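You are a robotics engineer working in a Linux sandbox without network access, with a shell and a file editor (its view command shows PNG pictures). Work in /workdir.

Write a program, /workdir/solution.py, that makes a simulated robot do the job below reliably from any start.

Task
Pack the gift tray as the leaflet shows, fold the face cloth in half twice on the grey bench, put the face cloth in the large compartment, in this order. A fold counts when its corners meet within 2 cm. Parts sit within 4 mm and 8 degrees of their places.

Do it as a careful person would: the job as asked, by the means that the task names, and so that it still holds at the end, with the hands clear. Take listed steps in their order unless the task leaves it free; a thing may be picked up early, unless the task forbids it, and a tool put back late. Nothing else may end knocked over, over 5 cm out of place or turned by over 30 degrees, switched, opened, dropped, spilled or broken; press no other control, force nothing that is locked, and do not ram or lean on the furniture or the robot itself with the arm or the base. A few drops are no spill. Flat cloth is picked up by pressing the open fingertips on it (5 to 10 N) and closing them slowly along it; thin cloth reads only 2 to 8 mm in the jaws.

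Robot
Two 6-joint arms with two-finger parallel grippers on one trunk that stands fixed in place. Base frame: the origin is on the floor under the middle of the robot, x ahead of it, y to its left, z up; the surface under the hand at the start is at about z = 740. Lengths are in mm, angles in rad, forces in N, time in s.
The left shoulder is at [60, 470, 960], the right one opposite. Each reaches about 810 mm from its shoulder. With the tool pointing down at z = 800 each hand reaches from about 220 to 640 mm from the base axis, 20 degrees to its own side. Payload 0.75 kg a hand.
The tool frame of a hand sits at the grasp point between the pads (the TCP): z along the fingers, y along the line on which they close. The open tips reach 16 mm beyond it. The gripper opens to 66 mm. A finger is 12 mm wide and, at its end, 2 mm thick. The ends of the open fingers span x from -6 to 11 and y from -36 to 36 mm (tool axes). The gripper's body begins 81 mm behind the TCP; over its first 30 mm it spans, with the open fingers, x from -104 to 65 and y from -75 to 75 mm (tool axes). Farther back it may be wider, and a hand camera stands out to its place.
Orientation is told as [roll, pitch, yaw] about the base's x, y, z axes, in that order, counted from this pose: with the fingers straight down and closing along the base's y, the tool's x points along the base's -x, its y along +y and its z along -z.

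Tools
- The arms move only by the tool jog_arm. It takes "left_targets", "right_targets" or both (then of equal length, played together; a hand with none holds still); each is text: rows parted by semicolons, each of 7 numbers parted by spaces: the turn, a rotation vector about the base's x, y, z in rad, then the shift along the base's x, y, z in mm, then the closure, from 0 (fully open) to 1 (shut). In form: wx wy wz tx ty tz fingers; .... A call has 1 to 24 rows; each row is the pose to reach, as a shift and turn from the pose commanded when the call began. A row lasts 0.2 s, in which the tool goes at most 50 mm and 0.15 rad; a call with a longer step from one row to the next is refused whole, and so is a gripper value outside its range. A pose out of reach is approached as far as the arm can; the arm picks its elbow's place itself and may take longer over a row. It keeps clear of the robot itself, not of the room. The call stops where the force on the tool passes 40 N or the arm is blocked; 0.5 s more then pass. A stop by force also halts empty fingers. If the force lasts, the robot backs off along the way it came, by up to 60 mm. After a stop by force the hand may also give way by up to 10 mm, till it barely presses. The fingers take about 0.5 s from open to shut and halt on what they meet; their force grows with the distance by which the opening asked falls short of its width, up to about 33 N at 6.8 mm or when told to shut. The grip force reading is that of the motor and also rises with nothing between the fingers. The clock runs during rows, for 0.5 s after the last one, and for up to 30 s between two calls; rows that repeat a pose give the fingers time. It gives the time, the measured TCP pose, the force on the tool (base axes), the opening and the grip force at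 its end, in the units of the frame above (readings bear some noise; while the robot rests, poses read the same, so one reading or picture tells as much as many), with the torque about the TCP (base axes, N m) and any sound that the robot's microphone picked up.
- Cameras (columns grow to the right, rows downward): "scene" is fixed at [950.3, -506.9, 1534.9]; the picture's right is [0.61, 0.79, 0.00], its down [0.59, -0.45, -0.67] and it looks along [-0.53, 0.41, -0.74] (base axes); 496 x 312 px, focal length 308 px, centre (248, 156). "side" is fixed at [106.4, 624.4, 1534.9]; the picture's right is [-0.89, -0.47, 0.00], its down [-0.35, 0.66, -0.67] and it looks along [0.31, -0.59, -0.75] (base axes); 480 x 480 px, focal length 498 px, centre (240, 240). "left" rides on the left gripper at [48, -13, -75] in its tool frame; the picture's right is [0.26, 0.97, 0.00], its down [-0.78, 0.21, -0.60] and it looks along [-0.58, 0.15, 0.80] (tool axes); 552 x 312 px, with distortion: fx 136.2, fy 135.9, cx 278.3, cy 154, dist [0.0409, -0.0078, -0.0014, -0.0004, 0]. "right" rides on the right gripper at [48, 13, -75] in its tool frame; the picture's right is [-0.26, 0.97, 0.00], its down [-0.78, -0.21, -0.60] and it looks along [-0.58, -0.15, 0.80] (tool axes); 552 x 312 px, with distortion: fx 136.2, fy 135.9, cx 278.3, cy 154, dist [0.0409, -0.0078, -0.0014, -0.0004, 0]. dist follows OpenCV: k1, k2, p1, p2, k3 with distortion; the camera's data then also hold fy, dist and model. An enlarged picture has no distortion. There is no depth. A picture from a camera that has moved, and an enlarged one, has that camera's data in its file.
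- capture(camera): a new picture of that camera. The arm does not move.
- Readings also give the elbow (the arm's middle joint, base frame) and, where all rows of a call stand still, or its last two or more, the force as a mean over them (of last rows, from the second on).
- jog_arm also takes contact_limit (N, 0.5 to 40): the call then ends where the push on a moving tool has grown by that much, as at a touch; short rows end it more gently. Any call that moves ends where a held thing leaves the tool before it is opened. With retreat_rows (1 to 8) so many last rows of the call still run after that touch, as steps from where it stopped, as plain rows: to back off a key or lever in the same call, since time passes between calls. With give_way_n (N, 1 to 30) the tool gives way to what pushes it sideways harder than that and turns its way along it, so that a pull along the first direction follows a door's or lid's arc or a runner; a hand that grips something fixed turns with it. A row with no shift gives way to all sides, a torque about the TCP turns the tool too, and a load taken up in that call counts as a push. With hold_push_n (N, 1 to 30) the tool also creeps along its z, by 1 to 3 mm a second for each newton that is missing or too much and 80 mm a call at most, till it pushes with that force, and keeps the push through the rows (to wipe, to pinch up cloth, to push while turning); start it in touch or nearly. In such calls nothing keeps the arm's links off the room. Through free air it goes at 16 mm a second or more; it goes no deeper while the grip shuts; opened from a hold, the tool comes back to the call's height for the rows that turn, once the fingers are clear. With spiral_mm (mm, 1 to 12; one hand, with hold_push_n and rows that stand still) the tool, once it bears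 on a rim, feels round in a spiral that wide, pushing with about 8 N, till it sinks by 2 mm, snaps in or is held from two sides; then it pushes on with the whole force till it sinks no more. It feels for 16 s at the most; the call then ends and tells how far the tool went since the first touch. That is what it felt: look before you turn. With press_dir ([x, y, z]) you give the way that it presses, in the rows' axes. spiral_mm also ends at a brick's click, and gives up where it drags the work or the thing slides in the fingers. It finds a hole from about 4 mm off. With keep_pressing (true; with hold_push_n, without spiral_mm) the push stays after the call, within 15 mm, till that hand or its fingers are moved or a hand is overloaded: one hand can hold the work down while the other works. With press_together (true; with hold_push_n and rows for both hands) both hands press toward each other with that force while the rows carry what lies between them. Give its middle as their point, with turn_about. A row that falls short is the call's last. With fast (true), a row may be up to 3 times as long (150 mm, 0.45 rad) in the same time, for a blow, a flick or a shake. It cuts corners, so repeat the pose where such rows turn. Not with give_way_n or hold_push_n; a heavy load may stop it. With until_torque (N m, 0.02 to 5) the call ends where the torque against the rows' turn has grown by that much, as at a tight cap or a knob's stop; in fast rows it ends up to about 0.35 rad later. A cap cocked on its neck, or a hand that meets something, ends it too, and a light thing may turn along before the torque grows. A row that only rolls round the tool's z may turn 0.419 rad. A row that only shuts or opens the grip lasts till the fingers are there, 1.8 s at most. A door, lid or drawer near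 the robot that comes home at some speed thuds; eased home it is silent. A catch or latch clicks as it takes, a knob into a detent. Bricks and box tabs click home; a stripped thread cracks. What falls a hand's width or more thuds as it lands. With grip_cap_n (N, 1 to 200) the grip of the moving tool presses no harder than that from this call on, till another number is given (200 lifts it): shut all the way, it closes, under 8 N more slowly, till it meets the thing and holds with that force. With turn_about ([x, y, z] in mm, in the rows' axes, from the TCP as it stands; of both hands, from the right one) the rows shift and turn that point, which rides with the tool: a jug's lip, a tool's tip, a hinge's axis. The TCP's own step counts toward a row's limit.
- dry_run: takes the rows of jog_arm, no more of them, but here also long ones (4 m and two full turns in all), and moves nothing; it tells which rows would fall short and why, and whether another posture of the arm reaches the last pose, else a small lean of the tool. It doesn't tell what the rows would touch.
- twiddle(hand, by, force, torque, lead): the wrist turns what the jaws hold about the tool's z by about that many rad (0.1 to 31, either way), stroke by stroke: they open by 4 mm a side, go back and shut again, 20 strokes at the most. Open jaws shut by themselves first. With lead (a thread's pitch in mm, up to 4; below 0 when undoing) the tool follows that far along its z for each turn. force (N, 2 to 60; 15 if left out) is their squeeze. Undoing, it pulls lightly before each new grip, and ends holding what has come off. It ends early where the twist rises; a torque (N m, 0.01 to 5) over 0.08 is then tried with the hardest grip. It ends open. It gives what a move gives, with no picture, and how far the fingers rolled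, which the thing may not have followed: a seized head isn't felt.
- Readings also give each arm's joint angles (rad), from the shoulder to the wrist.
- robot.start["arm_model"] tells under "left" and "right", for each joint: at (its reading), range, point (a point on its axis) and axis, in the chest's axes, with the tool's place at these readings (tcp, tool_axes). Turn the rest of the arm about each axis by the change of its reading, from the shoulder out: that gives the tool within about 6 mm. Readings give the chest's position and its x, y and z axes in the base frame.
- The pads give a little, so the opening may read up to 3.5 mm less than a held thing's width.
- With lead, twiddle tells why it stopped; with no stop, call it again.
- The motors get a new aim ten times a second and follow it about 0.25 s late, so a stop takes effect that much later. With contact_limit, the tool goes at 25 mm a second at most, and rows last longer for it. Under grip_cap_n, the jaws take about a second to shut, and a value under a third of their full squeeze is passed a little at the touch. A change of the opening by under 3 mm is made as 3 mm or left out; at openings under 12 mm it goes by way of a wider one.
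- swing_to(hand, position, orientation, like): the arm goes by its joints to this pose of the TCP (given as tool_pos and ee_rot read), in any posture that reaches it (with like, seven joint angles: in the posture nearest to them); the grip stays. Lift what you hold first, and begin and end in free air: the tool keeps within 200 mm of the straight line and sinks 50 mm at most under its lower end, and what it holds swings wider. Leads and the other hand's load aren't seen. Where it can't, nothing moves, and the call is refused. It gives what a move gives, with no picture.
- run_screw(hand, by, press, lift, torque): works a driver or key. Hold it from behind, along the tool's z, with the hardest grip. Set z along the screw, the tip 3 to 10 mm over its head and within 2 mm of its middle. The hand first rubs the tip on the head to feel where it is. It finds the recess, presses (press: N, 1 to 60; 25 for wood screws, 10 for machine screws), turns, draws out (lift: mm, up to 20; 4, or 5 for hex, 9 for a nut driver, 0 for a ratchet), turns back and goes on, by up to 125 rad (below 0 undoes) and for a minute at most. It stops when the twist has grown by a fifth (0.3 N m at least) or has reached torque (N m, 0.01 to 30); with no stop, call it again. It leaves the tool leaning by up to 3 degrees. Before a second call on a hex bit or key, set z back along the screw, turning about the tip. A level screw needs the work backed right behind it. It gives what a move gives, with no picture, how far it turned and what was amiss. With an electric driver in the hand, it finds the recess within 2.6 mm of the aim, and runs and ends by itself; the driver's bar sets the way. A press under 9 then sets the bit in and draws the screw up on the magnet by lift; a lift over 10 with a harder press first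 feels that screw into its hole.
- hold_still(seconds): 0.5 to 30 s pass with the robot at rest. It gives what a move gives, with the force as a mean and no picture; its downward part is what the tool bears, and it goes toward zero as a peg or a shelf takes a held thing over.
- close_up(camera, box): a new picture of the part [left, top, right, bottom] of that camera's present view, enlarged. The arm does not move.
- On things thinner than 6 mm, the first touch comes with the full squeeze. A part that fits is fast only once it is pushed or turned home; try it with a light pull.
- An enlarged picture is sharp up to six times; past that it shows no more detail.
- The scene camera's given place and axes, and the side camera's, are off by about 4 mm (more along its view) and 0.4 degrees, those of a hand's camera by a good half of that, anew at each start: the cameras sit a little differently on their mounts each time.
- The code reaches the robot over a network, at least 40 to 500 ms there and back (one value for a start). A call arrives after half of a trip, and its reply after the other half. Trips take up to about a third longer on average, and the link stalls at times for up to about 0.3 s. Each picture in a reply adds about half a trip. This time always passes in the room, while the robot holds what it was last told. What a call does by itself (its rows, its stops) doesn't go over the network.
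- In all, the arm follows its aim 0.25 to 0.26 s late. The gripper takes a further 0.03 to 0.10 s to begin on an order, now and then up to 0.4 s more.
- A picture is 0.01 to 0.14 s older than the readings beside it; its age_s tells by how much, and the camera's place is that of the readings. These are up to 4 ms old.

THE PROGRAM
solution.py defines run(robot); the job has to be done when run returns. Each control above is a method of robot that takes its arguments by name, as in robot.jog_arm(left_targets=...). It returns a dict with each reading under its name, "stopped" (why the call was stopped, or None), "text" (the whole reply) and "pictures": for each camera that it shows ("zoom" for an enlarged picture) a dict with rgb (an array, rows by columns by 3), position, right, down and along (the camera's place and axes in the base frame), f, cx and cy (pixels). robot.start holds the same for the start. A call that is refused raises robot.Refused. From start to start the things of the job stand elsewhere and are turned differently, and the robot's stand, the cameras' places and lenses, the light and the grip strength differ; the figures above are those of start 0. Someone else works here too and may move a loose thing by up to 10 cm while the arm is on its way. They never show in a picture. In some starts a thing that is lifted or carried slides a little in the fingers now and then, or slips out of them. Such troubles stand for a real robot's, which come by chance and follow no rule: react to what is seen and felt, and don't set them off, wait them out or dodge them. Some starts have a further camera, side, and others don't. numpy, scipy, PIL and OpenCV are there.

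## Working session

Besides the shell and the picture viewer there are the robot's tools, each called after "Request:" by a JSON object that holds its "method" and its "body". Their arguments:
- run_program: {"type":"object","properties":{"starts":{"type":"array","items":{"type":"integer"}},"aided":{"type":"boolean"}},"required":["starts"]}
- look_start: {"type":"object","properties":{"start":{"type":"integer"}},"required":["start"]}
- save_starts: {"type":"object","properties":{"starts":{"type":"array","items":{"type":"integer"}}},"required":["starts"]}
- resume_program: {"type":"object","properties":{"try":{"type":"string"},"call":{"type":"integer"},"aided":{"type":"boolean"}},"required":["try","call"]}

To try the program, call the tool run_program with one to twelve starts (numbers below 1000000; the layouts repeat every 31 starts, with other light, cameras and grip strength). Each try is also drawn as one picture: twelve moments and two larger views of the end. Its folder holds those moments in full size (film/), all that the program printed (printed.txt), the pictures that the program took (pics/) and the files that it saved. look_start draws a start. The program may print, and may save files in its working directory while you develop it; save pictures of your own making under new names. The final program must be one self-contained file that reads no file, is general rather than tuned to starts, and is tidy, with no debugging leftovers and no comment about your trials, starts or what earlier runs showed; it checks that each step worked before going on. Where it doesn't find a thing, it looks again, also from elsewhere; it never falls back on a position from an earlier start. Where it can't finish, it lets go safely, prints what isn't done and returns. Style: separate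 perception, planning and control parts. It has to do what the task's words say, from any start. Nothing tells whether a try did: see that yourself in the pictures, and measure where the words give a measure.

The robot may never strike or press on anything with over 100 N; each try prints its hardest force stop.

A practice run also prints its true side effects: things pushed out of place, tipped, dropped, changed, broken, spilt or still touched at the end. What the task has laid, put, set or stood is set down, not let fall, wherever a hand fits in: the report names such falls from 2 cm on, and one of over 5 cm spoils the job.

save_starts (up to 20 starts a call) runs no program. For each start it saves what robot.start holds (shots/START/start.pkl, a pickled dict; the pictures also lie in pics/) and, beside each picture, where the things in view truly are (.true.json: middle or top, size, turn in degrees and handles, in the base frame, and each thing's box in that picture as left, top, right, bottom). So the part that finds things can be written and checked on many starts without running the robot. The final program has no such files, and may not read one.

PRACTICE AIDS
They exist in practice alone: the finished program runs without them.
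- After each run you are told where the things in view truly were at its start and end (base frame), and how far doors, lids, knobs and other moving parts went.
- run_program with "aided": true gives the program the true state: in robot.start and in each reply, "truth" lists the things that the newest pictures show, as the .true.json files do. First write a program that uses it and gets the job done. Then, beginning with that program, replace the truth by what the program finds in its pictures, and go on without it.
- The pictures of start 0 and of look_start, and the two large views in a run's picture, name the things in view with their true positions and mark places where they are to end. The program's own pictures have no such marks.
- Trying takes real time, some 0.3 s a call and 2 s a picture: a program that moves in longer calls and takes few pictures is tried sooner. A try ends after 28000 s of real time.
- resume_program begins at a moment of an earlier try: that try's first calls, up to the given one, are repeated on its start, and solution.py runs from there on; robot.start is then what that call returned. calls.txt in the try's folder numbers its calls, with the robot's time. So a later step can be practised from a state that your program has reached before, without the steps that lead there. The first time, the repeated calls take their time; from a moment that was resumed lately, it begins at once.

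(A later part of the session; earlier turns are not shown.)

Request:
{"method": "run_program", "body": {"starts": [219,220,221,223,228,232,586,224,237,250,259,263], "aided": true}}

```text
start 219: the program ran to its end; ended at 190 s after 125 calls; force stops 0; side effects: none; picture: runs/063_start219/film.png
truly, at the start (base frame, mm): soap dish middle [332.0, 244.0, 749.0], turned 38.0 degrees; slatted rack middle [314.0, 426.0, 751.0], turned 102.0 degrees; guest soap middle [497.0, 173.0, 751.0], turned -167.0 degrees; tea light middle [480.0, 304.0, 752.0], turned 33.0 degrees; tea light middle [517.0, 377.0, 752.0], turned 45.0 degrees; face cloth middle [439.0, -68.0, 761.0], its own corners [[454.0, 7.0, 746.0], [382.0, -65.0, 743.0], [433.0, -209.0, 743.0], [532.0, -2.0, 744.0]], 34% lying open; grey bench top [632.0, -52.0, 740.0], turned -90.0 degrees; large compartment top [477.0, -352.0, 744.0], turned -90.0 degrees; gift tray middle [427.0, -352.0, 754.0], turned -90.0 degrees
truly, at the end (base frame, mm): soap dish middle [332.0, 244.0, 749.0], turned 38.0 degrees; slatted rack middle [314.0, 426.0, 751.0], turned 102.0 degrees; guest soap middle [497.0, 173.0, 751.0], turned -167.0 degrees; tea light middle [480.0, 304.0, 752.0], turned 33.0 degrees; tea light middle [517.0, 377.0, 752.0], turned 45.0 degrees; face cloth middle [480.0, -354.0, 757.0], its own corners [[546.0, -300.0, 747.0], [545.0, -287.0, 766.0], [553.0, -287.0, 752.0], [533.0, -281.0, 755.0]], 27% lying open; grey bench top [632.0, -52.0, 740.0], turned -90.0 degrees; large compartment top [477.0, -352.0, 744.0], turned -90.0 degrees; gift tray middle [427.0, -352.0, 754.0], turned -90.0 degrees

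start 220: the program ran to its end; ended at 202 s after 122 calls; force stops 0; side effects: none; picture: runs/063_start220/film.png
truly, at the start (base frame, mm): soap dish middle [610.0, 412.0, 749.0], turned 108.0 degrees; slatted rack middle [307.0, 568.0, 751.0], turned 120.0 degrees; guest soap middle [357.0, 379.0, 751.0], turned 60.0 degrees; tea light middle [526.0, 274.0, 752.0], turned 15.0 degrees; tea light middle [358.0, 228.0, 752.0], turned -143.0 degrees; face cloth middle [471.0, 20.0, 760.0], its own corners [[496.0, 93.0, 747.0], [416.0, 32.0, 743.0], [442.0, -121.0, 743.0], [564.0, 77.0, 745.0]], 34% lying open; grey bench top [632.0, 48.0, 740.0], turned -90.0 degrees; large compartment top [477.0, -252.0, 744.0], turned -90.0 degrees; gift tray middle [427.0, -252.0, 754.0], turned -90.0 degrees
truly, at the end (base frame, mm): soap dish middle [610.0, 412.0, 749.0], turned 108.0 degrees; slatted rack middle [307.0, 568.0, 751.0], turned 120.0 degrees; guest soap middle [357.0, 379.0, 751.0], turned 60.0 degrees; tea light middle [526.0, 274.0, 752.0], turned 15.0 degrees; tea light middle [419.0, 252.0, 752.0], turned -145.0 degrees; face cloth middle [480.0, -248.0, 757.0], its own corners [[557.0, -198.0, 748.0], [544.0, -184.0, 769.0], [540.0, -170.0, 760.0], [553.0, -194.0, 755.0]], 28% lying open; grey bench top [632.0, 48.0, 740.0], turned -90.0 degrees; large compartment top [477.0, -252.0, 744.0], turned -90.0 degrees; gift tray middle [427.0, -252.0, 754.0], turned -90.0 degrees

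start 221: the program ran to its end; ended at 196 s after 124 calls; force stops 0; side effects: none; picture: runs/063_start221/film.png
truly, at the start (base frame, mm): soap dish middle [391.0, 277.0, 749.0], turned -69.0 degrees; slatted rack middle [366.0, 428.0, 751.0], turned 73.0 degrees; guest soap middle [474.0, 166.0, 751.0], turned -1.0 degrees; tea light middle [379.0, 128.0, 752.0], turned -151.0 degrees; tea light middle [475.0, 435.0, 752.0], turned -123.0 degrees; face cloth middle [416.0, -56.0, 762.0], its own corners [[454.0, 12.0, 744.0], [368.0, -36.0, 743.0], [374.0, -193.0, 743.0], [519.0, -22.0, 744.0]], 33% lying open; grey bench top [632.0, -52.0, 740.0], turned -90.0 degrees; large compartment top [477.0, -352.0, 744.0], turned -90.0 degrees; gift leaflet middle [737.0, 68.0, 873.0], turned -73.0 degrees; gift tray middle [427.0, -352.0, 754.0], turned -90.0 degrees
truly, at the end (base frame, mm): soap dish middle [391.0, 277.0, 749.0], turned -69.0 degrees; slatted rack middle [366.0, 428.0, 751.0], turned 73.0 degrees; guest soap middle [474.0, 166.0, 751.0], turned -1.0 degrees; tea light middle [379.0, 128.0, 752.0], turned -151.0 degrees; tea light middle [475.0, 435.0, 752.0], turned -123.0 degrees; face cloth middle [474.0, -357.0, 758.0], its own corners [[544.0, -295.0, 748.0], [545.0, -301.0, 772.0], [539.0, -286.0, 759.0], [535.0, -296.0, 753.0]], 27% lying open; grey bench top [632.0, -52.0, 740.0], turned -90.0 degrees; large compartment top [477.0, -352.0, 744.0], turned -90.0 degrees; gift tray middle [427.0, -352.0, 754.0], turned -90.0 degrees

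start 223: the program ran to its end; ended at 208 s after 127 calls; force stops 0; side effects: none; picture: runs/063_start223/film.png
truly, at the start (base frame, mm): soap dish middle [443.0, 152.0, 749.0], turned -110.0 degrees; slatted rack middle [340.0, 263.0, 751.0], turned -92.0 degrees; guest soap middle [519.0, 276.0, 751.0], turned -11.0 degrees; tea light middle [498.0, 359.0, 752.0], turned 132.0 degrees; tea light middle [503.0, 432.0, 752.0], turned 67.0 degrees; face cloth middle [460.0, -46.0, 762.0], its own corners [[503.0, 3.0, 743.0], [407.0, -23.0, 743.0], [407.0, -186.0, 743.0], [539.0, -3.0, 743.0]], 33% lying open; grey bench top [682.0, -52.0, 740.0], turned -90.0 degrees; large compartment top [527.0, -352.0, 744.0], turned -90.0 degrees; gift tray middle [477.0, -352.0, 754.0], turned -90.0 degrees
truly, at the end (base frame, mm): soap dish middle [443.0, 163.0, 749.0], turned -110.0 degrees; slatted rack middle [340.0, 263.0, 751.0], turned -92.0 degrees; guest soap middle [519.0, 276.0, 751.0], turned -11.0 degrees; tea light middle [498.0, 359.0, 752.0], turned 132.0 degrees; tea light middle [503.0, 432.0, 752.0], turned 67.0 degrees; face cloth middle [529.0, -346.0, 757.0], its own corners [[605.0, -298.0, 747.0], [596.0, -283.0, 766.0], [598.0, -275.0, 755.0], [597.0, -289.0, 752.0]], 27% lying open; grey bench top [682.0, -52.0, 740.0], turned -90.0 degrees; large compartment top [527.0, -352.0, 744.0], turned -90.0 degrees; gift tray middle [477.0, -352.0, 754.0], turned -90.0 degrees

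start 228: the program ran to its end; ended at 220 s after 120 calls; force stops 0; side effects: none; picture: runs/063_start228/film.png
truly, at the start (base frame, mm): soap dish middle [661.0, 160.0, 749.0], turned 180.0 degrees; slatted rack middle [433.0, 351.0, 751.0], turned -54.0 degrees; guest soap middle [534.0, 427.0, 751.0], turned 79.0 degrees; tea light middle [524.0, 232.0, 752.0], turned 161.0 degrees; tea light middle [543.0, 168.0, 752.0], turned -166.0 degrees; face cloth middle [566.0, -45.0, 762.0], its own corners [[570.0, 34.0, 743.0], [516.0, -53.0, 743.0], [584.0, -185.0, 743.0], [647.0, 34.0, 745.0]], 33% lying open; grey bench top [682.0, -52.0, 740.0], turned -90.0 degrees; large compartment top [527.0, -352.0, 744.0], turned -90.0 degrees; gift tray middle [477.0, -352.0, 754.0], turned -90.0 degrees
truly, at the end (base frame, mm): soap dish middle [661.0, 160.0, 749.0], turned 180.0 degrees; slatted rack middle [433.0, 351.0, 751.0], turned -54.0 degrees; guest soap middle [534.0, 427.0, 751.0], turned 79.0 degrees; tea light middle [524.0, 232.0, 752.0], turned 161.0 degrees; tea light middle [543.0, 168.0, 752.0], turned -166.0 degrees; face cloth middle [526.0, -351.0, 757.0], its own corners [[601.0, -300.0, 748.0], [582.0, -285.0, 769.0], [587.0, -277.0, 760.0], [598.0, -289.0, 756.0]], 27% lying open; grey bench top [682.0, -52.0, 740.0], turned -90.0 degrees; large compartment top [527.0, -352.0, 744.0], turned -90.0 degrees; gift tray middle [477.0, -352.0, 754.0], turned -90.0 degrees

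start 232: the program ran to its end; ended at 183 s after 103 calls; force stops 0; side effects: none; picture: runs/063_start232/film.png
truly, at the start (base frame, mm): soap dish middle [567.0, 146.0, 749.0], turned -96.0 degrees; slatted rack middle [327.0, 319.0, 751.0], turned -70.0 degrees; guest soap middle [325.0, 197.0, 751.0], turned -11.0 degrees; tea light middle [464.0, 209.0, 752.0], turned 17.0 degrees; tea light middle [520.0, 443.0, 752.0], turned 109.0 degrees; face cloth middle [430.0, -28.0, 762.0], its own corners [[435.0, 53.0, 749.0], [376.0, -32.0, 743.0], [452.0, -169.0, 743.0], [499.0, 48.0, 745.0]], 33% lying open; grey bench top [632.0, -52.0, 740.0], turned -90.0 degrees; large compartment top [477.0, -352.0, 744.0], turned -90.0 degrees; gift tray middle [427.0, -352.0, 754.0], turned -90.0 degrees
truly, at the end (base frame, mm): soap dish middle [567.0, 146.0, 749.0], turned -96.0 degrees; slatted rack middle [327.0, 319.0, 751.0], turned -70.0 degrees; guest soap middle [325.0, 197.0, 751.0], turned -11.0 degrees; tea light middle [464.0, 209.0, 752.0], turned 17.0 degrees; tea light middle [520.0, 443.0, 752.0], turned 109.0 degrees; face cloth middle [477.0, -351.0, 757.0], its own corners [[548.0, -298.0, 748.0], [538.0, -288.0, 764.0], [545.0, -280.0, 756.0], [540.0, -289.0, 752.0]], 26% lying open; grey bench top [632.0, -52.0, 740.0], turned -90.0 degrees; large compartment top [477.0, -352.0, 744.0], turned -90.0 degrees; gift tray middle [427.0, -352.0, 754.0], turned -90.0 degrees

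start 586: the program ran to its end; ended at 212 s after 127 calls; force stops 0; side effects: none; picture: runs/063_start586/film.png
truly, at the start (base frame, mm): soap dish middle [350.0, 416.0, 749.0], turned -36.0 degrees; slatted rack middle [595.0, 252.0, 751.0], turned 94.0 degrees; guest soap middle [621.0, 146.0, 751.0], turned 174.0 degrees; tea light middle [572.0, 433.0, 752.0], turned 105.0 degrees; tea light middle [495.0, 340.0, 752.0], turned -143.0 degrees; face cloth middle [459.0, -34.0, 762.0], its own corners [[485.0, 39.0, 745.0], [405.0, -25.0, 743.0], [437.0, -174.0, 743.0], [555.0, 20.0, 744.0]], 33% lying open; grey bench top [682.0, -52.0, 740.0], turned -90.0 degrees; large compartment top [527.0, -352.0, 744.0], turned -90.0 degrees; gift tray middle [477.0, -352.0, 754.0], turned -90.0 degrees
truly, at the end (base frame, mm): soap dish middle [350.0, 416.0, 749.0], turned -36.0 degrees; slatted rack middle [595.0, 252.0, 751.0], turned 94.0 degrees; guest soap middle [621.0, 146.0, 751.0], turned 174.0 degrees; tea light middle [572.0, 433.0, 752.0], turned 105.0 degrees; tea light middle [495.0, 340.0, 752.0], turned -143.0 degrees; face cloth middle [528.0, -351.0, 758.0], its own corners [[599.0, -302.0, 747.0], [600.0, -292.0, 769.0], [602.0, -281.0, 761.0], [594.0, -300.0, 753.0]], 27% lying open; grey bench top [682.0, -52.0, 740.0], turned -90.0 degrees; large compartment top [527.0, -352.0, 744.0], turned -90.0 degrees; gift tray middle [477.0, -352.0, 754.0], turned -90.0 degrees

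start 224: the program ran to its end; ended at 161 s after 99 calls; force stops 0; side effects: none; picture: runs/063_start224/film.png
truly, at the start (base frame, mm): soap dish middle [301.0, 182.0, 749.0], turned -129.0 degrees; slatted rack middle [510.0, 252.0, 751.0], turned -116.0 degrees; guest soap middle [309.0, 349.0, 751.0], turned 35.0 degrees; tea light middle [376.0, 482.0, 752.0], turned 18.0 degrees; tea light middle [411.0, 281.0, 752.0], turned -50.0 degrees; face cloth middle [445.0, 32.0, 761.0], its own corners [[448.0, 115.0, 746.0], [391.0, 28.0, 743.0], [464.0, -109.0, 743.0], [519.0, 110.0, 745.0]], 34% lying open; grey bench top [632.0, -2.0, 740.0], turned -90.0 degrees; large compartment top [477.0, -302.0, 744.0], turned -90.0 degrees; gift tray middle [427.0, -302.0, 754.0], turned -90.0 degrees
truly, at the end (base frame, mm): soap dish middle [301.0, 182.0, 749.0], turned -129.0 degrees; slatted rack middle [510.0, 252.0, 751.0], turned -116.0 degrees; guest soap middle [309.0, 349.0, 751.0], turned 35.0 degrees; tea light middle [376.0, 482.0, 752.0], turned 18.0 degrees; tea light middle [411.0, 281.0, 752.0], turned -50.0 degrees; face cloth middle [481.0, -304.0, 757.0], its own corners [[558.0, -250.0, 748.0], [537.0, -240.0, 770.0], [542.0, -229.0, 762.0], [550.0, -237.0, 756.0]], 27% lying open; grey bench top [632.0, -2.0, 740.0], turned -90.0 degrees; large compartment top [477.0, -302.0, 744.0], turned -90.0 degrees; gift tray middle [427.0, -302.0, 754.0], turned -90.0 degrees

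start 237: the program ran to its end; ended at 218 s after 119 calls; force stops 1, the hardest at 40 N; side effects: none; picture: runs/063_start237/film.png
truly, at the start (base frame, mm): soap dish middle [435.0, 368.0, 749.0], turned -65.0 degrees; slatted rack middle [316.0, 386.0, 751.0], turned 32.0 degrees; guest soap middle [438.0, 120.0, 751.0], turned -105.0 degrees; tea light middle [308.0, 168.0, 752.0], turned 154.0 degrees; tea light middle [447.0, 236.0, 752.0], turned 174.0 degrees; face cloth middle [401.0, -76.0, 761.0], its own corners [[419.0, -2.0, 747.0], [347.0, -74.0, 743.0], [394.0, -218.0, 743.0], [488.0, -11.0, 745.0]], 33% lying open; grey bench top [632.0, -102.0, 740.0], turned -90.0 degrees; large compartment top [477.0, -402.0, 744.0], turned -90.0 degrees; gift tray middle [427.0, -402.0, 754.0], turned -90.0 degrees; gift leaflet middle [749.0, -124.0, 873.0], turned -73.0 degrees
truly, at the end (base frame, mm): soap dish middle [435.0, 368.0, 749.0], turned -65.0 degrees; slatted rack middle [316.0, 386.0, 751.0], turned 32.0 degrees; guest soap middle [438.0, 120.0, 751.0], turned -105.0 degrees; tea light middle [308.0, 168.0, 752.0], turned 154.0 degrees; tea light middle [447.0, 236.0, 752.0], turned 174.0 degrees; face cloth middle [480.0, -397.0, 757.0], its own corners [[550.0, -332.0, 748.0], [540.0, -349.0, 767.0], [542.0, -325.0, 762.0], [548.0, -327.0, 757.0]], 26% lying open; grey bench top [632.0, -102.0, 740.0], turned -90.0 degrees; large compartment top [477.0, -402.0, 744.0], turned -90.0 degrees; gift tray middle [427.0, -402.0, 754.0], turned -90.0 degrees

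start 250: the program ran to its end; ended at 196 s after 121 calls; force stops 0; side effects: none; picture: runs/063_start250/film.png
truly, at the start (base frame, mm): soap dish middle [332.0, 244.0, 749.0], turned 38.0 degrees; slatted rack middle [315.0, 426.0, 751.0], turned 102.0 degrees; guest soap middle [497.0, 172.0, 751.0], turned -167.0 degrees; tea light middle [480.0, 304.0, 752.0], turned 33.0 degrees; tea light middle [517.0, 377.0, 752.0], turned 45.0 degrees; face cloth middle [439.0, -68.0, 761.0], its own corners [[454.0, 7.0, 746.0], [382.0, -65.0, 743.0], [433.0, -209.0, 743.0], [532.0, -2.0, 744.0]], 34% lying open; grey bench top [632.0, -52.0, 740.0], turned -90.0 degrees; large compartment top [477.0, -352.0, 744.0], turned -90.0 degrees; gift tray middle [427.0, -352.0, 754.0], turned -90.0 degrees
truly, at the end (base frame, mm): soap dish middle [332.0, 244.0, 749.0], turned 38.0 degrees; slatted rack middle [315.0, 426.0, 751.0], turned 102.0 degrees; guest soap middle [497.0, 172.0, 751.0], turned -167.0 degrees; tea light middle [480.0, 304.0, 752.0], turned 33.0 degrees; tea light middle [517.0, 377.0, 752.0], turned 45.0 degrees; face cloth middle [482.0, -356.0, 757.0], its own corners [[548.0, -297.0, 747.0], [551.0, -295.0, 766.0], [553.0, -287.0, 754.0], [539.0, -284.0, 749.0]], 27% lying open; grey bench top [632.0, -52.0, 740.0], turned -90.0 degrees; large compartment top [477.0, -352.0, 744.0], turned -90.0 degrees; gift tray middle [427.0, -352.0, 754.0], turned -90.0 degrees

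start 259: the program ran to its end; ended at 230 s after 128 calls; force stops 0; side effects: none; picture: runs/063_start259/film.png
truly, at the start (base frame, mm): soap dish middle [661.0, 160.0, 749.0], turned 180.0 degrees; slatted rack middle [433.0, 351.0, 751.0], turned -54.0 degrees; guest soap middle [534.0, 427.0, 751.0], turned 79.0 degrees; tea light middle [524.0, 232.0, 752.0], turned 161.0 degrees; tea light middle [543.0, 168.0, 752.0], turned -166.0 degrees; face cloth middle [566.0, -45.0, 762.0], its own corners [[570.0, 34.0, 743.0], [516.0, -53.0, 743.0], [584.0, -185.0, 743.0], [647.0, 34.0, 745.0]], 33% lying open; grey bench top [682.0, -52.0, 740.0], turned -90.0 degrees; large compartment top [527.0, -352.0, 744.0], turned -90.0 degrees; gift tray middle [477.0, -352.0, 754.0], turned -90.0 degrees; gift leaflet middle [801.0, -128.0, 873.0], turned -85.0 degrees
truly, at the end (base frame, mm): soap dish middle [661.0, 160.0, 749.0], turned 180.0 degrees; slatted rack middle [433.0, 351.0, 751.0], turned -54.0 degrees; guest soap middle [534.0, 427.0, 751.0], turned 79.0 degrees; tea light middle [523.0, 233.0, 752.0], turned 161.0 degrees; tea light middle [542.0, 200.0, 752.0], turned -168.0 degrees; face cloth middle [527.0, -358.0, 757.0], its own corners [[601.0, -310.0, 747.0], [583.0, -291.0, 767.0], [594.0, -284.0, 762.0], [600.0, -298.0, 752.0]], 28% lying open; grey bench top [682.0, -52.0, 740.0], turned -90.0 degrees; large compartment top [527.0, -352.0, 744.0], turned -90.0 degrees; gift tray middle [477.0, -352.0, 754.0], turned -90.0 degrees

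start 263: the program ran to its end; ended at 170 s after 98 calls; force stops 0; side effects: none; picture: runs/063_start263/film.png
truly, at the start (base frame, mm): soap dish middle [567.0, 146.0, 749.0], turned -96.0 degrees; slatted rack middle [327.0, 319.0, 751.0], turned -70.0 degrees; guest soap middle [325.0, 197.0, 751.0], turned -11.0 degrees; tea light middle [464.0, 209.0, 752.0], turned 17.0 degrees; tea light middle [520.0, 443.0, 752.0], turned 109.0 degrees; face cloth middle [430.0, -28.0, 762.0], its own corners [[435.0, 53.0, 749.0], [376.0, -32.0, 743.0], [452.0, -169.0, 743.0], [499.0, 48.0, 745.0]], 33% lying open; grey bench top [632.0, -52.0, 740.0], turned -90.0 degrees; large compartment top [477.0, -352.0, 744.0], turned -90.0 degrees; gift tray middle [427.0, -352.0, 754.0], turned -90.0 degrees
truly, at the end (base frame, mm): soap dish middle [567.0, 146.0, 749.0], turned -96.0 degrees; slatted rack middle [327.0, 319.0, 751.0], turned -70.0 degrees; guest soap middle [325.0, 197.0, 751.0], turned -11.0 degrees; tea light middle [464.0, 209.0, 752.0], turned 17.0 degrees; tea light middle [520.0, 443.0, 752.0], turned 109.0 degrees; face cloth middle [477.0, -354.0, 757.0], its own corners [[551.0, -304.0, 747.0], [537.0, -290.0, 766.0], [541.0, -279.0, 753.0], [547.0, -292.0, 750.0]], 28% lying open; grey bench top [632.0, -52.0, 740.0], turned -90.0 degrees; large compartment top [477.0, -352.0, 744.0], turned -90.0 degrees; gift tray middle [427.0, -352.0, 754.0], turned -90.0 degrees
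```

```bash
cd /workdir; ls; ls tools an exp src; python3 an/tab.py '063*'; grep -h taut runs/063*/printed.txt 2>/dev/null | head -30
```

```text
__pycache__
an
exp
pics
runs
shots
solution.py
src
start0
tmp
tools
an:
after.py
box.py
col.py
con.py
conv.py
conv2.py
cv1.py
cv2_.py
det.py
dims.py
dims2.py
dims3.py
dk.py
drag.py
f1.py
fing.py
fing2.py
first.py
fit0.py
fit1.py
fit2.py
fit3.py
fit4.py
fric.py
fric2.py
fric3.py
fric4.py
fric5.py
jm.py
lastlook.py
lay.py
lib.py
near.py
pairs.py
q.py
rel.py
rise.py
roll.py
seat.py
soap1.py
soap2.py
soap3.py
st2.py
tab.py
tray3.py
tray4.py
tray5.py
truth.py
var.py
zerr.py

exp:
_state.py
base.py
c1.py
c2.py
c3.py
c4.py
c5.py
ck.py
dbg.py
e1.py
e2.py
e3.py
e4.py
e5.py
f1.py
f2.py
f3.py
f4.py
f5.py
f6.py
g1.py
g2.py
g3.py
g4.py
g5.py
p1.py
p2.py
p3.py
p4.py
res.py
spy2.py

src:
a_geometry.py
b_models.py
c_perception.py
c_perception2.py
d_planning.py
d_planning2.py
e_control.py
f_packing.py
g_folding.py
z_main.py

tools:
c.sh
ed.py
ev.sh
final.sh
mk.sh
mkc.sh
mkx.sh
mo.py
mont.py
p.sh
seq.sh
sh2.sh
show.sh
state.py
sum.sh
var.sh
63_start219  f1 L -12, 17 R  12, 21 | pin dy -13 -12 -14 off  19 o 8.6  6.7 | -10, 18   7,  9  -3, 16 S21 | -13, 19   7, 13  -1, 13 S23
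63_start220  f1 L  -6,  4 R   4,  9 | pin dy -11  -9 -11 off   7 o 8.2  6.5 |  -5,  4 -20, 30 -18, 18 S36 |  -4,  4 -17, 28 -13, 14 S33
63_start221  f1 L  -9, -3 R  -2,  3 | pin dy -10 -12  -5 off  10 o 9.2  7.7 |  -9,  0  -4, 13  -1,  0 S14 |  -9, -1  -5,  9   1, -6 S16
63_start223  f1 L -11,  4 R   7,  6 | pin dy -11 -10  -8 off   8 o 7.0  6.6 | -12,  6 -13, 28 -17, 24 S31 |  -8,  9  -7, 23  -9, 15 S24
63_start224  f1 L  -9,  9 R   8, 13 | pin dy -16 -13 -16 off  10 o 8.4  7.2 |  -9, 10 -17, 19 -25, 14 S29 |  -8, 13 -16, 21 -21, 10 S26
63_start228  f1 L  -3,  7 R   8, 14 | pin dy -17 -15 -14 off  15 o 6.8  6.1 |  -3,  7 -13, 20 -23, 16 S28 |  -3, 11 -14, 23 -19, 15 S27
63_start232  f1 L -11, 10 R  14, 16 | pin dy -16  -8 -11 off  13 o 6.9  6.6 |  -9, 11  -4, 18 -13, 14 S19 |  -8,  9  -3, 18 -10, 10 S18
63_start237  f1 L  -5,  6 R   6, 15 | pin dy -12 -10 -12 off  13 o11.3 11.3 |  -4,  7  -8, 11 -13,-11 S23 |  -2,  5  -8,  7 -10,-17 S24
63_start250  f1 L -10, 12 R   9, 16 | pin dy -12  -9 -10 off  15 o 7.2  6.5 |  -9, 12   7, 12   2,  9 S16 |  -9, 13   5, 10   3,  2 S16
63_start259  f1 L  -5,  5 R  13, 17 | pin dy -14 -12 -18 off  11 o 8.7  7.5 |  -3,  5 -11, 21 -24, 15 S28 |  -1, 12  -7, 26 -18, 19 S27
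63_start263  f1 L  -4,  9 R   5, 10 | pin dy -14 -10  -9 off  11 o 7.5  6.2 |  -4,  8 -10, 22 -16, 18 S24 |  -4, 12 -10, 25 -14, 14 S27
63_start586  f1 L  -9,  7 R   7, 10 | pin dy -11 -13 -15 off   8 o 6.8  6.2 |  -6,  6   0, 26  -4, 17 S26 |  -5,  2   3, 21   1, 10 S21
```

```bash
cd /workdir; wc -l src/*; cat src/g_folding.py
```

```text
   181 src/a_geometry.py
    75 src/b_models.py
   507 src/c_perception.py
    69 src/c_perception2.py
   152 src/d_planning.py
   148 src/d_planning2.py
   146 src/e_control.py
   493 src/f_packing.py
   414 src/g_folding.py
    17 src/z_main.py
  2202 total


class Folder:
    """Folds the cloth twice and lays it in the tray."""

    HEM, INSIDE, PRESS = 16.0, 8.0, 11.0
    ACROSS, BITE, FLAP, DRIFT = 70.0, 17.0, 10.0, 5.0
    BIAS = np.array([[5.0, 8.3], [-3.5, 8.3]])
    DRAWN_ALONG = np.array([[26.0, 12.0], [8.0, 12.0]])

    def __init__(self, cell):
        self.cell, self.world, self.eyes, self.motion = cell, cell.world, cell.eyes, cell.motion
        self.hands = (cell.right, cell.left)
        self.folds, self.trails, self.centre = 0, 0, None

    def log(self, tag):  #D
        pass  #D
  #D
    def run(self):
        """Looks the cloth over before each step, and goes back a step where it does not lie as it should."""
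        for _ in range(16):
            outline = self.look_over() if self.folds else None
            self.log("STATE%d" % self.folds)
            if self.folds == 0:
                self.first_fold()
                self.folds = 1
            elif not is_folded(outline, self.folds):
                self.folds -= 1
                if self.folds == 0:
                    self.loosen(self.centre, outline.corners())
            elif self.folds == 1:
                self.fold_twice(outline)
                self.folds = 2
            elif in_compartment(outline, self.world.place_of(self.cell.tray)):
                return
            else:
                self.stow(*outline.box())
            self.let_go()
        raise Trouble("the face cloth did not stay folded")

    @property
    def site(self):
        """Where the middle of the once folded cloth's open edge is to lie."""
        return np.array([self.cell.front + 140, max(-50.0, self.cell.beside + 185)])

    @property
    def middle(self):
        """A place between the arms round which there is room for the loose cloth."""
        return np.maximum(self.site, [0, 15])

    def outline(self, hand, centre, radius, layers=1):
        view = self.eyes.look(hand.name, np.r_[centre, BENCH] + ring(radius, 0))
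        return ClothOutline(view, self.world.camera(view), centre, radius, BENCH + LAYER * (layers + 0.5) / 2)

    def corner_near(self, hand, expected, radius, arm=30):
        """The corner that the hand sees nearest to the expected one, or None."""
        found = [corner for corner in self.outline(hand, expected.place, radius + 60).corners(arm)
                 if norm(corner.place - expected.place) < radius and abs(wrap(corner.yaw - expected.yaw)) < 0.7]
        print("  near", hand.name, expected.place, [(c.place, np.degrees(c.yaw), c.flaw) for c in found])  #D
        return min(found, key=lambda corner: norm(corner.place - expected.place) / 10 + corner.flaw, default=None)

    def locate(self):
        """The middle of the cloth, looked for from more places until it is seen."""
        cell = self.cell
        plan = Plan(WORK_AREA[0] - 60, WORK_AREA[1] + 60, 6.0)
        for number in range(4):
            poses = {hand: lookouts(hand.name)[number if number < 3 or hand is cell.right else 0] for hand in self.hands}
            for hand in self.hands[::-1]:
                if number:
                    cell.travel(hand, poses[hand])
                else:
                    cell.rest(hand)
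            mask = covered_bench(self.world, [self.eyes.look(name) for name in HANDS], plan, ["purple"])
            if mask.sum() * plan.cell ** 2 > 6000:
                return np.median(plan.places[mask], axis=0)
        raise Trouble("the face cloth was not found")

    def survey(self, hand, centre, layers=1, yaw=None):
        """The cloth's whole outline as a hand sees it from above."""
        self.cell.rest(*[other for other in self.hands if other is not hand])
        pose = viewpoint(hand.arm, centre, 250, yaw)
        self.cell.travel(hand, reachable(hand.arm, pose + np.r_[25 * tool_frame(pose)[:3, 0], 0, 0, 0]), Hand.WIDEST)
        return self.outline(hand, centre, 230, layers)

    def look_over(self):
        """The folded cloth's outline as the hand that is to take it next sees it."""
        cell = self.cell
        hand, yaw = cell.right, np.pi * (self.folds == 1)
        if self.folds == 2:
            cell.rest(cell.left)
            cell.look_at_tray()
        for attempt in range(3):
            outline = self.survey(hand, self.centre, 2 * self.folds, yaw)
            print("  box", outline.area, outline.area > 6000 and outline.box()[1], outline.clear.mean())  #D
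            seen = outline.points.mean(axis=0) if outline.area > 6000 else self.locate()
            moved, self.centre = norm(seen - self.centre), seen
            if moved < 35 and (attempt or is_folded(outline, self.folds)):
                break
        return outline

    def pinch(self, hand, pose, gap, height):
        """Presses the open fingertips on the cloth and closes them along it. Returns where, or None if they miss it."""
        self.motion.set_jaws({hand: gap})
        free = hand.push
        while height > -13:
            if self.motion.follow({hand: [np.r_[pose[:2], BENCH + height, pose[3:]]]}, step=8, press=True):
                return None
            self.log("down")
            lacking = self.PRESS - (hand.push - free)
            if lacking < 2 or hand.pose[2] - BENCH - height > 11:
                break
            height -= np.clip(lacking / 2, 2, 5)
        touched = hand.pose[:2]
        self.motion.set_jaws({hand: 0.0}, rows=8)
        self.motion.set_jaws({hand: 0.0})
        self.log("pinched")
        return touched if self.holding(hand) else None

    def scoop(self, hand, place, inward):
        """Slides one fingertip along the bench under a fold, and brings the other one down on top of it."""
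        gap = 58.0
        hover = scoop_pose(hand.arm, place, inward, -12, gap, BENCH + 7)
        self.cell.travel(hand, raised(hover, 25), gap)
        self.motion.follow({hand: [hover]}, step=9)
        self.motion.settle({hand: hover}, 2.5, 1)
        self.log("hover")
        under = scoop_pose(hand.arm, place, inward, 18, gap, BENCH + 7 + hand.pose[2] - hover[2])
        if self.motion.follow({hand: [under]}, step=4, hold_push_n=1.5, press_dir=[0, 0, -1]):
            return False
        self.log("under")
        level = hand.pose[2] - gap / 2 * np.sin(SCOOP_LEAN)
        self.motion.follow({hand: [scoop_pose(hand.arm, place, inward, 38, 12, level + 3)]}, step=3, gaps={hand: 12.0})
        self.motion.set_jaws({hand: 0.0}, rows=2)
        self.log("scooped")
        return self.holding(hand)

    @staticmethod
    def holding(*hands):
        return all(1.2 < hand.opening < 40 and hand.gap == 0 for hand in hands)

    def release(self, *hands, gap=30.0, rows=5):
        self.motion.set_jaws({hand: gap for hand in hands}, rows=rows)
        self.log("open")
        self.motion.follow({hand: [raised(hand.pose, 25), reachable(hand.arm, raised(hand.pose, 70))] for hand in hands},
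                           step=14)
        self.log("free")

    def let_go(self):
        """Frees the hands if a step has failed. Cloth that hangs from them is laid down by the last one."""
        for hand in sorted(self.hands, key=lambda hand: (self.holding(hand), -hand.opening)):
            if hand.gap < 20 or hand.pose[2] < BENCH + 45:  #D
                self.log("FAILED")
            if self.holding(hand) and hand.pose[2] > BENCH + 45 and not self.holding(*self.hands):
                if self.folds == 0:
                    self.trail(hand)
                else:
                    self.cell.go(hand, [reachable(hand.arm, raised(hand.pose, BENCH + 30 - hand.pose[2]))], step=14)
            if hand.gap < 20 or hand.pose[2] < BENCH + 45:
                self.release(hand, gap=45.0)

    def take_edge(self, hand, corner, side, careful):
        """Pinches the side edge by a corner, having looked at it from high and from close above.

        Tells whether it showed both times and a single layer is in the jaws. If careful, it pinches only what it saw.
        """
        def pose(height):
            return edge_pose(hand.arm, corner, side, self.INSIDE, self.HEM, BENCH + height, 0.12)

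        for height, radius in ((120, 110 if careful else 40), (44, 25)):
            self.cell.travel(hand, pose(height), Hand.WIDEST)
            seen = self.corner_near(hand, corner, radius)
            if careful and not seen:
                return False
            corner = seen or corner
        return self.pinch_at(hand, pose(0), 36.0, 1) is not None and bool(seen) and hand.opening < LAYER + 1

    def pinch_at(self, hand, pose, gap, layers):
        hover = raised(pose, 18 + LAYER * layers)
        self.cell.go(hand, [raised(hover, 12), hover], step=12, gaps={hand: gap})
        self.motion.settle({hand: hover}, 2.0)
        return self.pinch(hand, pose, gap, 5.0 * layers - 8)

    def take_heap(self, place, gap):
        """Pinches the cloth at a place with the hand that reaches it best, and returns that hand."""
        cell = self.cell
        poses = {hand: best_pose(hand.arm, place, BENCH + 12, hand.arm.bearing(place) + np.array([0, -0.5, 0.5]),
                                 cell.far, hand.pose) for hand in self.hands}
        hand = min(self.hands, key=lambda hand: poses[hand][1])
        cell.rest(*[other for other in self.hands if other is not hand])
        cell.travel(hand, raised(poses[hand][0], 70), Hand.WIDEST)
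        self.pinch(hand, poses[hand][0], gap, 10.0)
        return hand

    def drag(self, grip, shift, twist=0.0, gap=Hand.WIDEST, lift=2.0):
        """Grips the cloth at a place and slides it over the bench."""
        hand = self.take_heap(grip, gap)
        if self.holding(hand):
            self.cell.go(hand, [reachable(hand.arm, hand.pose + np.r_[shift, lift, twist, 0, 0])], step=16)
            self.log("dragged")
        self.release(hand, gap=60.0)

    def trail(self, hand):
        """Lets the cloth hang from one hand and draws it out on the bench."""
        first, last = trail_ends(hand.name, self.middle, self.trails)
        self.trails += 1
        self.cell.rest(*[other for other in self.hands if other is not hand])
        here = hand.pose

        def pose(place, height):
            return reachable(hand.arm, make_pose(place, BENCH + height, here[3]))

        self.cell.go(hand, [pose(here[:2], max(200, here[2] - BENCH)), pose(here[:2], 380), pose(first, 380)], step=30)
        self.log("hung")
        self.cell.go(hand, [pose(first, 345), pose(first + 0.85 * (last - first), 70), pose(last, 22)], step=22)
        self.log("trailed")
        self.release(hand, gap=45.0)

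    def loosen(self, centre, corners):
        """Takes the cloth up, by its clearest corner or now and then by its middle, and draws it out."""
        hand = self.take_heap(corners[0].at(18, 18) if corners and self.trails % 3 < 2 else centre, 30.0)
        if self.holding(hand):
            self.trail(hand)
        else:
            self.trails += 1
            self.release(hand, gap=45.0)

    def first_fold(self):
        """Works the cloth until a hem lies ready on its far side, and folds it by that hem."""
        cell, expected, setbacks = self.cell, None, 0.0
        for _ in range(32):
            centre = self.locate()
            corners = fused_corners([self.survey(hand, centre).corners() for hand in self.hands[::-1]])
            pair, expected = corner_pair(corners, expected), None
            print("pair", [[(c.place, np.degrees(c.yaw), c.flaw) for c in cs] for cs in [corners, [], pair or []]])  #D
            self.log("pair")
            ready = pair is not None and is_far_hem(*pair)
            if pair is None or setbacks >= (6 if ready else 4):
                self.loosen(centre, corners)
                setbacks = 0.0
                continue
            ends = np.array([corner.place for corner in pair])
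            line = ends[1] - ends[0]
            shift = shift_into_reach([hand.arm for hand in self.hands], ends, centre, cell.front, cell.beside)
            if shift.any():
                behind = ends.mean(axis=0) + 72 * heading(angle_of(line) + np.pi / 2)
                twist = np.clip(wrap(np.pi / 2 - angle_of(line), np.pi), -0.45, 0.45)
                self.drag(centre + np.clip(behind - centre, -25, 25), shift, twist)
                expected, setbacks = ends + shift, setbacks + 0.5
                continue
            careful = ready and setbacks < 1.5
            clean = self.take_ends(pair, careful)
            if self.holding(*self.hands) and (clean or not careful):
                span = self.taut_span(np.clip(norm(line) - 30, 160, 212))
                if span and ready and clean and self.fold_once(max(span, 226)):
                    return
                if self.holding(*self.hands):
                    self.lay_out(span or 170)
            self.let_go()
            setbacks += 1
        raise Trouble("the face cloth could not be laid out")

    def take_ends(self, pair, careful):
        """Pinches both ends of a hem, each with the hand on its side. Tells whether both holds are clean."""
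        right, left = self.hands
        ends = sorted(zip(pair, (-1, 1)), key=lambda end: end[0].place[1])
        self.cell.rest(left)
        clean = self.take_edge(right, *ends[0], careful)
        if not (clean if careful else self.holding(right)):
            return False
        yaw = min(np.pi, right.arm.bearing(right.pose) + 2.15)
        aside = reachable(right.arm, make_pose(right.pose, BENCH + 22, yaw, (0, 0.5)))
        self.cell.go(right, [raised(right.pose, 14), aside])
        self.log("aside")
        return self.holding(right) and self.take_edge(left, *ends[1], careful) and self.holding(right) and clean

    def hem_ends(self, middle):
        return middle + np.array([[0, -CLOTH / 2], [0, CLOTH / 2]])

    def taut_span(self, least):
        """Lifts the held hem and parts the hands until it pulls. Returns that span, or None if the hem is lost."""
        (right, left), ends, pulls = self.hands, self.hem_ends(self.site), []
        if not self.spread(ends, least - 24, (-15, 130, 0.1), (-26, 220, 0.2)):
            return None
        for span in np.arange(least, 256, 7):
            if not self.spread(ends, span, (-26, 220, 0.2)):
                return None
            pulls.append(right.side_pull - left.side_pull)
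            if pulls[-1] > min(pulls) + 6:
                break
        print("  taut", span, np.round(pulls, 1))  #D
        return span - 4

    def lay_out(self, span):
        """Hangs the cloth from both hands and lays it down so that its lower hem lies flat on the far side."""
        self.log("COARSE")
        ends = self.hem_ends(self.middle + [60, 0])
        if (self.spread(ends, span - 8, (35, 220, 0.2), (0, 325, 0.2), (-45, 305, 0.2))
                and self.spread(ends, span - 8, (-15, 250, 0.2), (83, 190, 0.2), (150, 110, 0.2), (180, 30, 0.2))):
            self.release(*self.hands, gap=45.0)

    def spread(self, ends, span, *stations, step=25):
        """Moves both hands with the hem through stations. Tells whether they got there with it."""
        paths = {hand: [hem_pose(hand.arm, ends, OWN_SIDE[hand.name], span, *station) for station in stations]
                 for hand in self.hands}
        stopped = self.motion.follow(paths, step=step)
        self.log("spread")
        return not stopped and self.holding(*self.hands)

    def lay_lower_half(self, span):
        """Hangs the cloth from the held hem and lays its lower half on the bench, anew if that lies askew.

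        Returns the lower corners, or None if the hem was lost or they do not show.
        """
        ends = self.hem_ends(self.site)
        wanted, aim = [Corner(ends[0], np.pi / 2), Corner(ends[1], np.pi)], ends + self.DRAWN_ALONG
        for ahead in (0, 15, 30):
            if not (self.spread(aim, span - 4, (0, 220, 0.2), (-20, 325, 0.2), (-55 - ahead, 305, 0.2))
                    and self.spread(aim, span - 4, (-15 - ahead, 250, 0.2), (83, 190, 0.2), (150, 120, 0.2))
                    and self.spread(ends, span - 4, (110, 120, 0.25), (66, 90, 0.42))):
                return None
            lower = [self.corner_near(hand, corner, 70, 26) for hand, corner in zip(self.hands, wanted)]
            if not any(lower) or (all(lower) and lies_straight(*lower)):
                break
        return lower if all(lower) and abs(norm(lower[1].place - lower[0].place) - CLOTH) < 25 else None

    def fold_once(self, span):
        """Lays the held hem on the opposite one, swung a little to the left.

        The inner layer has the shorter way round the next fold, and would otherwise stand out after it.
        """
        self.log("HEM")
        lower = self.lay_lower_half(span)
        if lower is None:
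            return False

        def ends():
            return self.BIAS + [corner.place for corner in lower]

        if not (self.spread(ends(), span, (150, 100, 0.2), (100, 100, 0.2), (70, 80, 0.2), step=20)
                and self.spread(ends(), span, (self.HEM + 12, 45, 0.1), step=12)):
            return False
        lower = [self.corner_near(hand, corner, 30, 26) or corner for hand, corner in zip(self.hands, lower)]
        if not self.spread(ends(), span, (self.HEM, 17, 0.0), step=12):
            return False
        self.release(*self.hands)
        self.centre = np.mean(ends(), axis=0) - [CLOTH / 4, 0]
        return True

    def fold_twice(self, outline):
        """Lays the right end of the once folded cloth on its left end, moving along the first fold."""
        hand = self.cell.right
        first, last = fold_ends(outline, self.ACROSS)
        way = unit(last - first)

        def pose(place, height, lean):
            return reachable(hand.arm, make_pose(place, BENCH + height, angle_of(way) + np.pi / 2, lean * way), angle_of(way))

        for height, reach in ((120, 30), (50, 12)):
            self.cell.travel(hand, pose(first + self.BITE * way, height, 0.21), Hand.WIDEST)
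            first = self.outline(hand, first, 80, 2).edge_at(first, -way, 50, reach)
            print("  first", first, np.degrees(angle_of(way)))  #D
        touched = self.pinch_at(hand, pose(first + self.BITE * way, 0, 0.21), 54.0, 2)
        if touched is None:
            return
        start = hand.pose[:2]

        def over(*stations):
            flap = (touched - first) @ way + self.FLAP + 25 * (pose(last - 30 * way, 26, -0.2)[4:] @ way - 0.1)
            print("  flap", flap, (touched - first) @ way, hand.opening)  #D
            course = ((last - start) @ way - flap) * way + self.DRIFT * heading(angle_of(way) + np.pi / 2)
            path = [pose(start + share * course, height, 0.21 - 0.41 * share) for share, height in stations]
            moved = self.cell.go(hand, path, step=15)
            self.log("arc")
            return path[-1] if moved and self.holding(hand) else None

        if over((0.05, 60), (0.25, 102), (0.5, 118), (0.6, 114)) is None:
            return
        last = self.outline(hand, last, 80, 2).edge_at(last, way, 50, 30)
        print("  last", last)  #D
        end = over((0.8, 92), (0.95, 55), (1, 26))
        if end is None:
            return
        self.motion.settle({hand: end}, 2.0, 1)
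        self.motion.follow({hand: [hand.pose + np.r_[14 * way, 6, 0, 0, 0]]}, step=3, gaps={hand: 30.0})
        self.log("open")
        self.cell.go(hand, [raised(hand.pose, 30), raised(hand.pose, 70)], step=14)
        self.log("free")
        self.centre = last - CLOTH / 4 * way + (self.ACROSS - CLOTH / 4) * heading(angle_of(way) + np.pi / 2)

    def stow(self, corners, sides):
        """Takes the stack by its last fold, and draws it over the tray's wall into the large compartment."""
        cell, hand = self.cell, self.cell.right
        if not self.scoop(hand, (corners[0].place + corners[3].place) / 2, corners[0].yaw):
            return
        start, end = hand.pose, self.world.place_of(cell.tray) @ frame(LARGE_COMPARTMENT)

        def pose(place, height, yaw, lean):
            return reachable(hand.arm, make_pose(place, BENCH + height, yaw, lean * heading(yaw + np.pi / 2)))

        def inside(*stations):
            return [pose(apply(end, np.array([0, y, 0])), height, yaw_of(end), lean) for y, height, lean in stations]

        gate = inside((205, 45, 0.55))[0]
        steer = np.clip(wrap(angle_of(start[:2] - gate[:2]) - np.pi / 2), -0.45, 0.45)
        approach = [pose(start[:2] + share * (gate[:2] - start[:2]), height, steer, 0.6) for share, height in ((0.25, 35), (0.8, 40))]
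        for path in (approach + [gate], inside((150, 62, 0.5), (70, 62, 0.5)), inside((10, 45, 0.45), (-34, 26, 0.45))):
            moved = cell.go(hand, path, step=18)
            self.log("stow")
            self.centre = hand.pose[:2] + [0, 35]
            if not (moved and self.holding(hand)):
                return
        self.motion.set_jaws({hand: 32.0}, rows=4)
        cell.go(hand, [drawn_back(hand.pose, 30), raised(drawn_back(hand.pose, 45), 50)], step=16)
        self.log("free")
```

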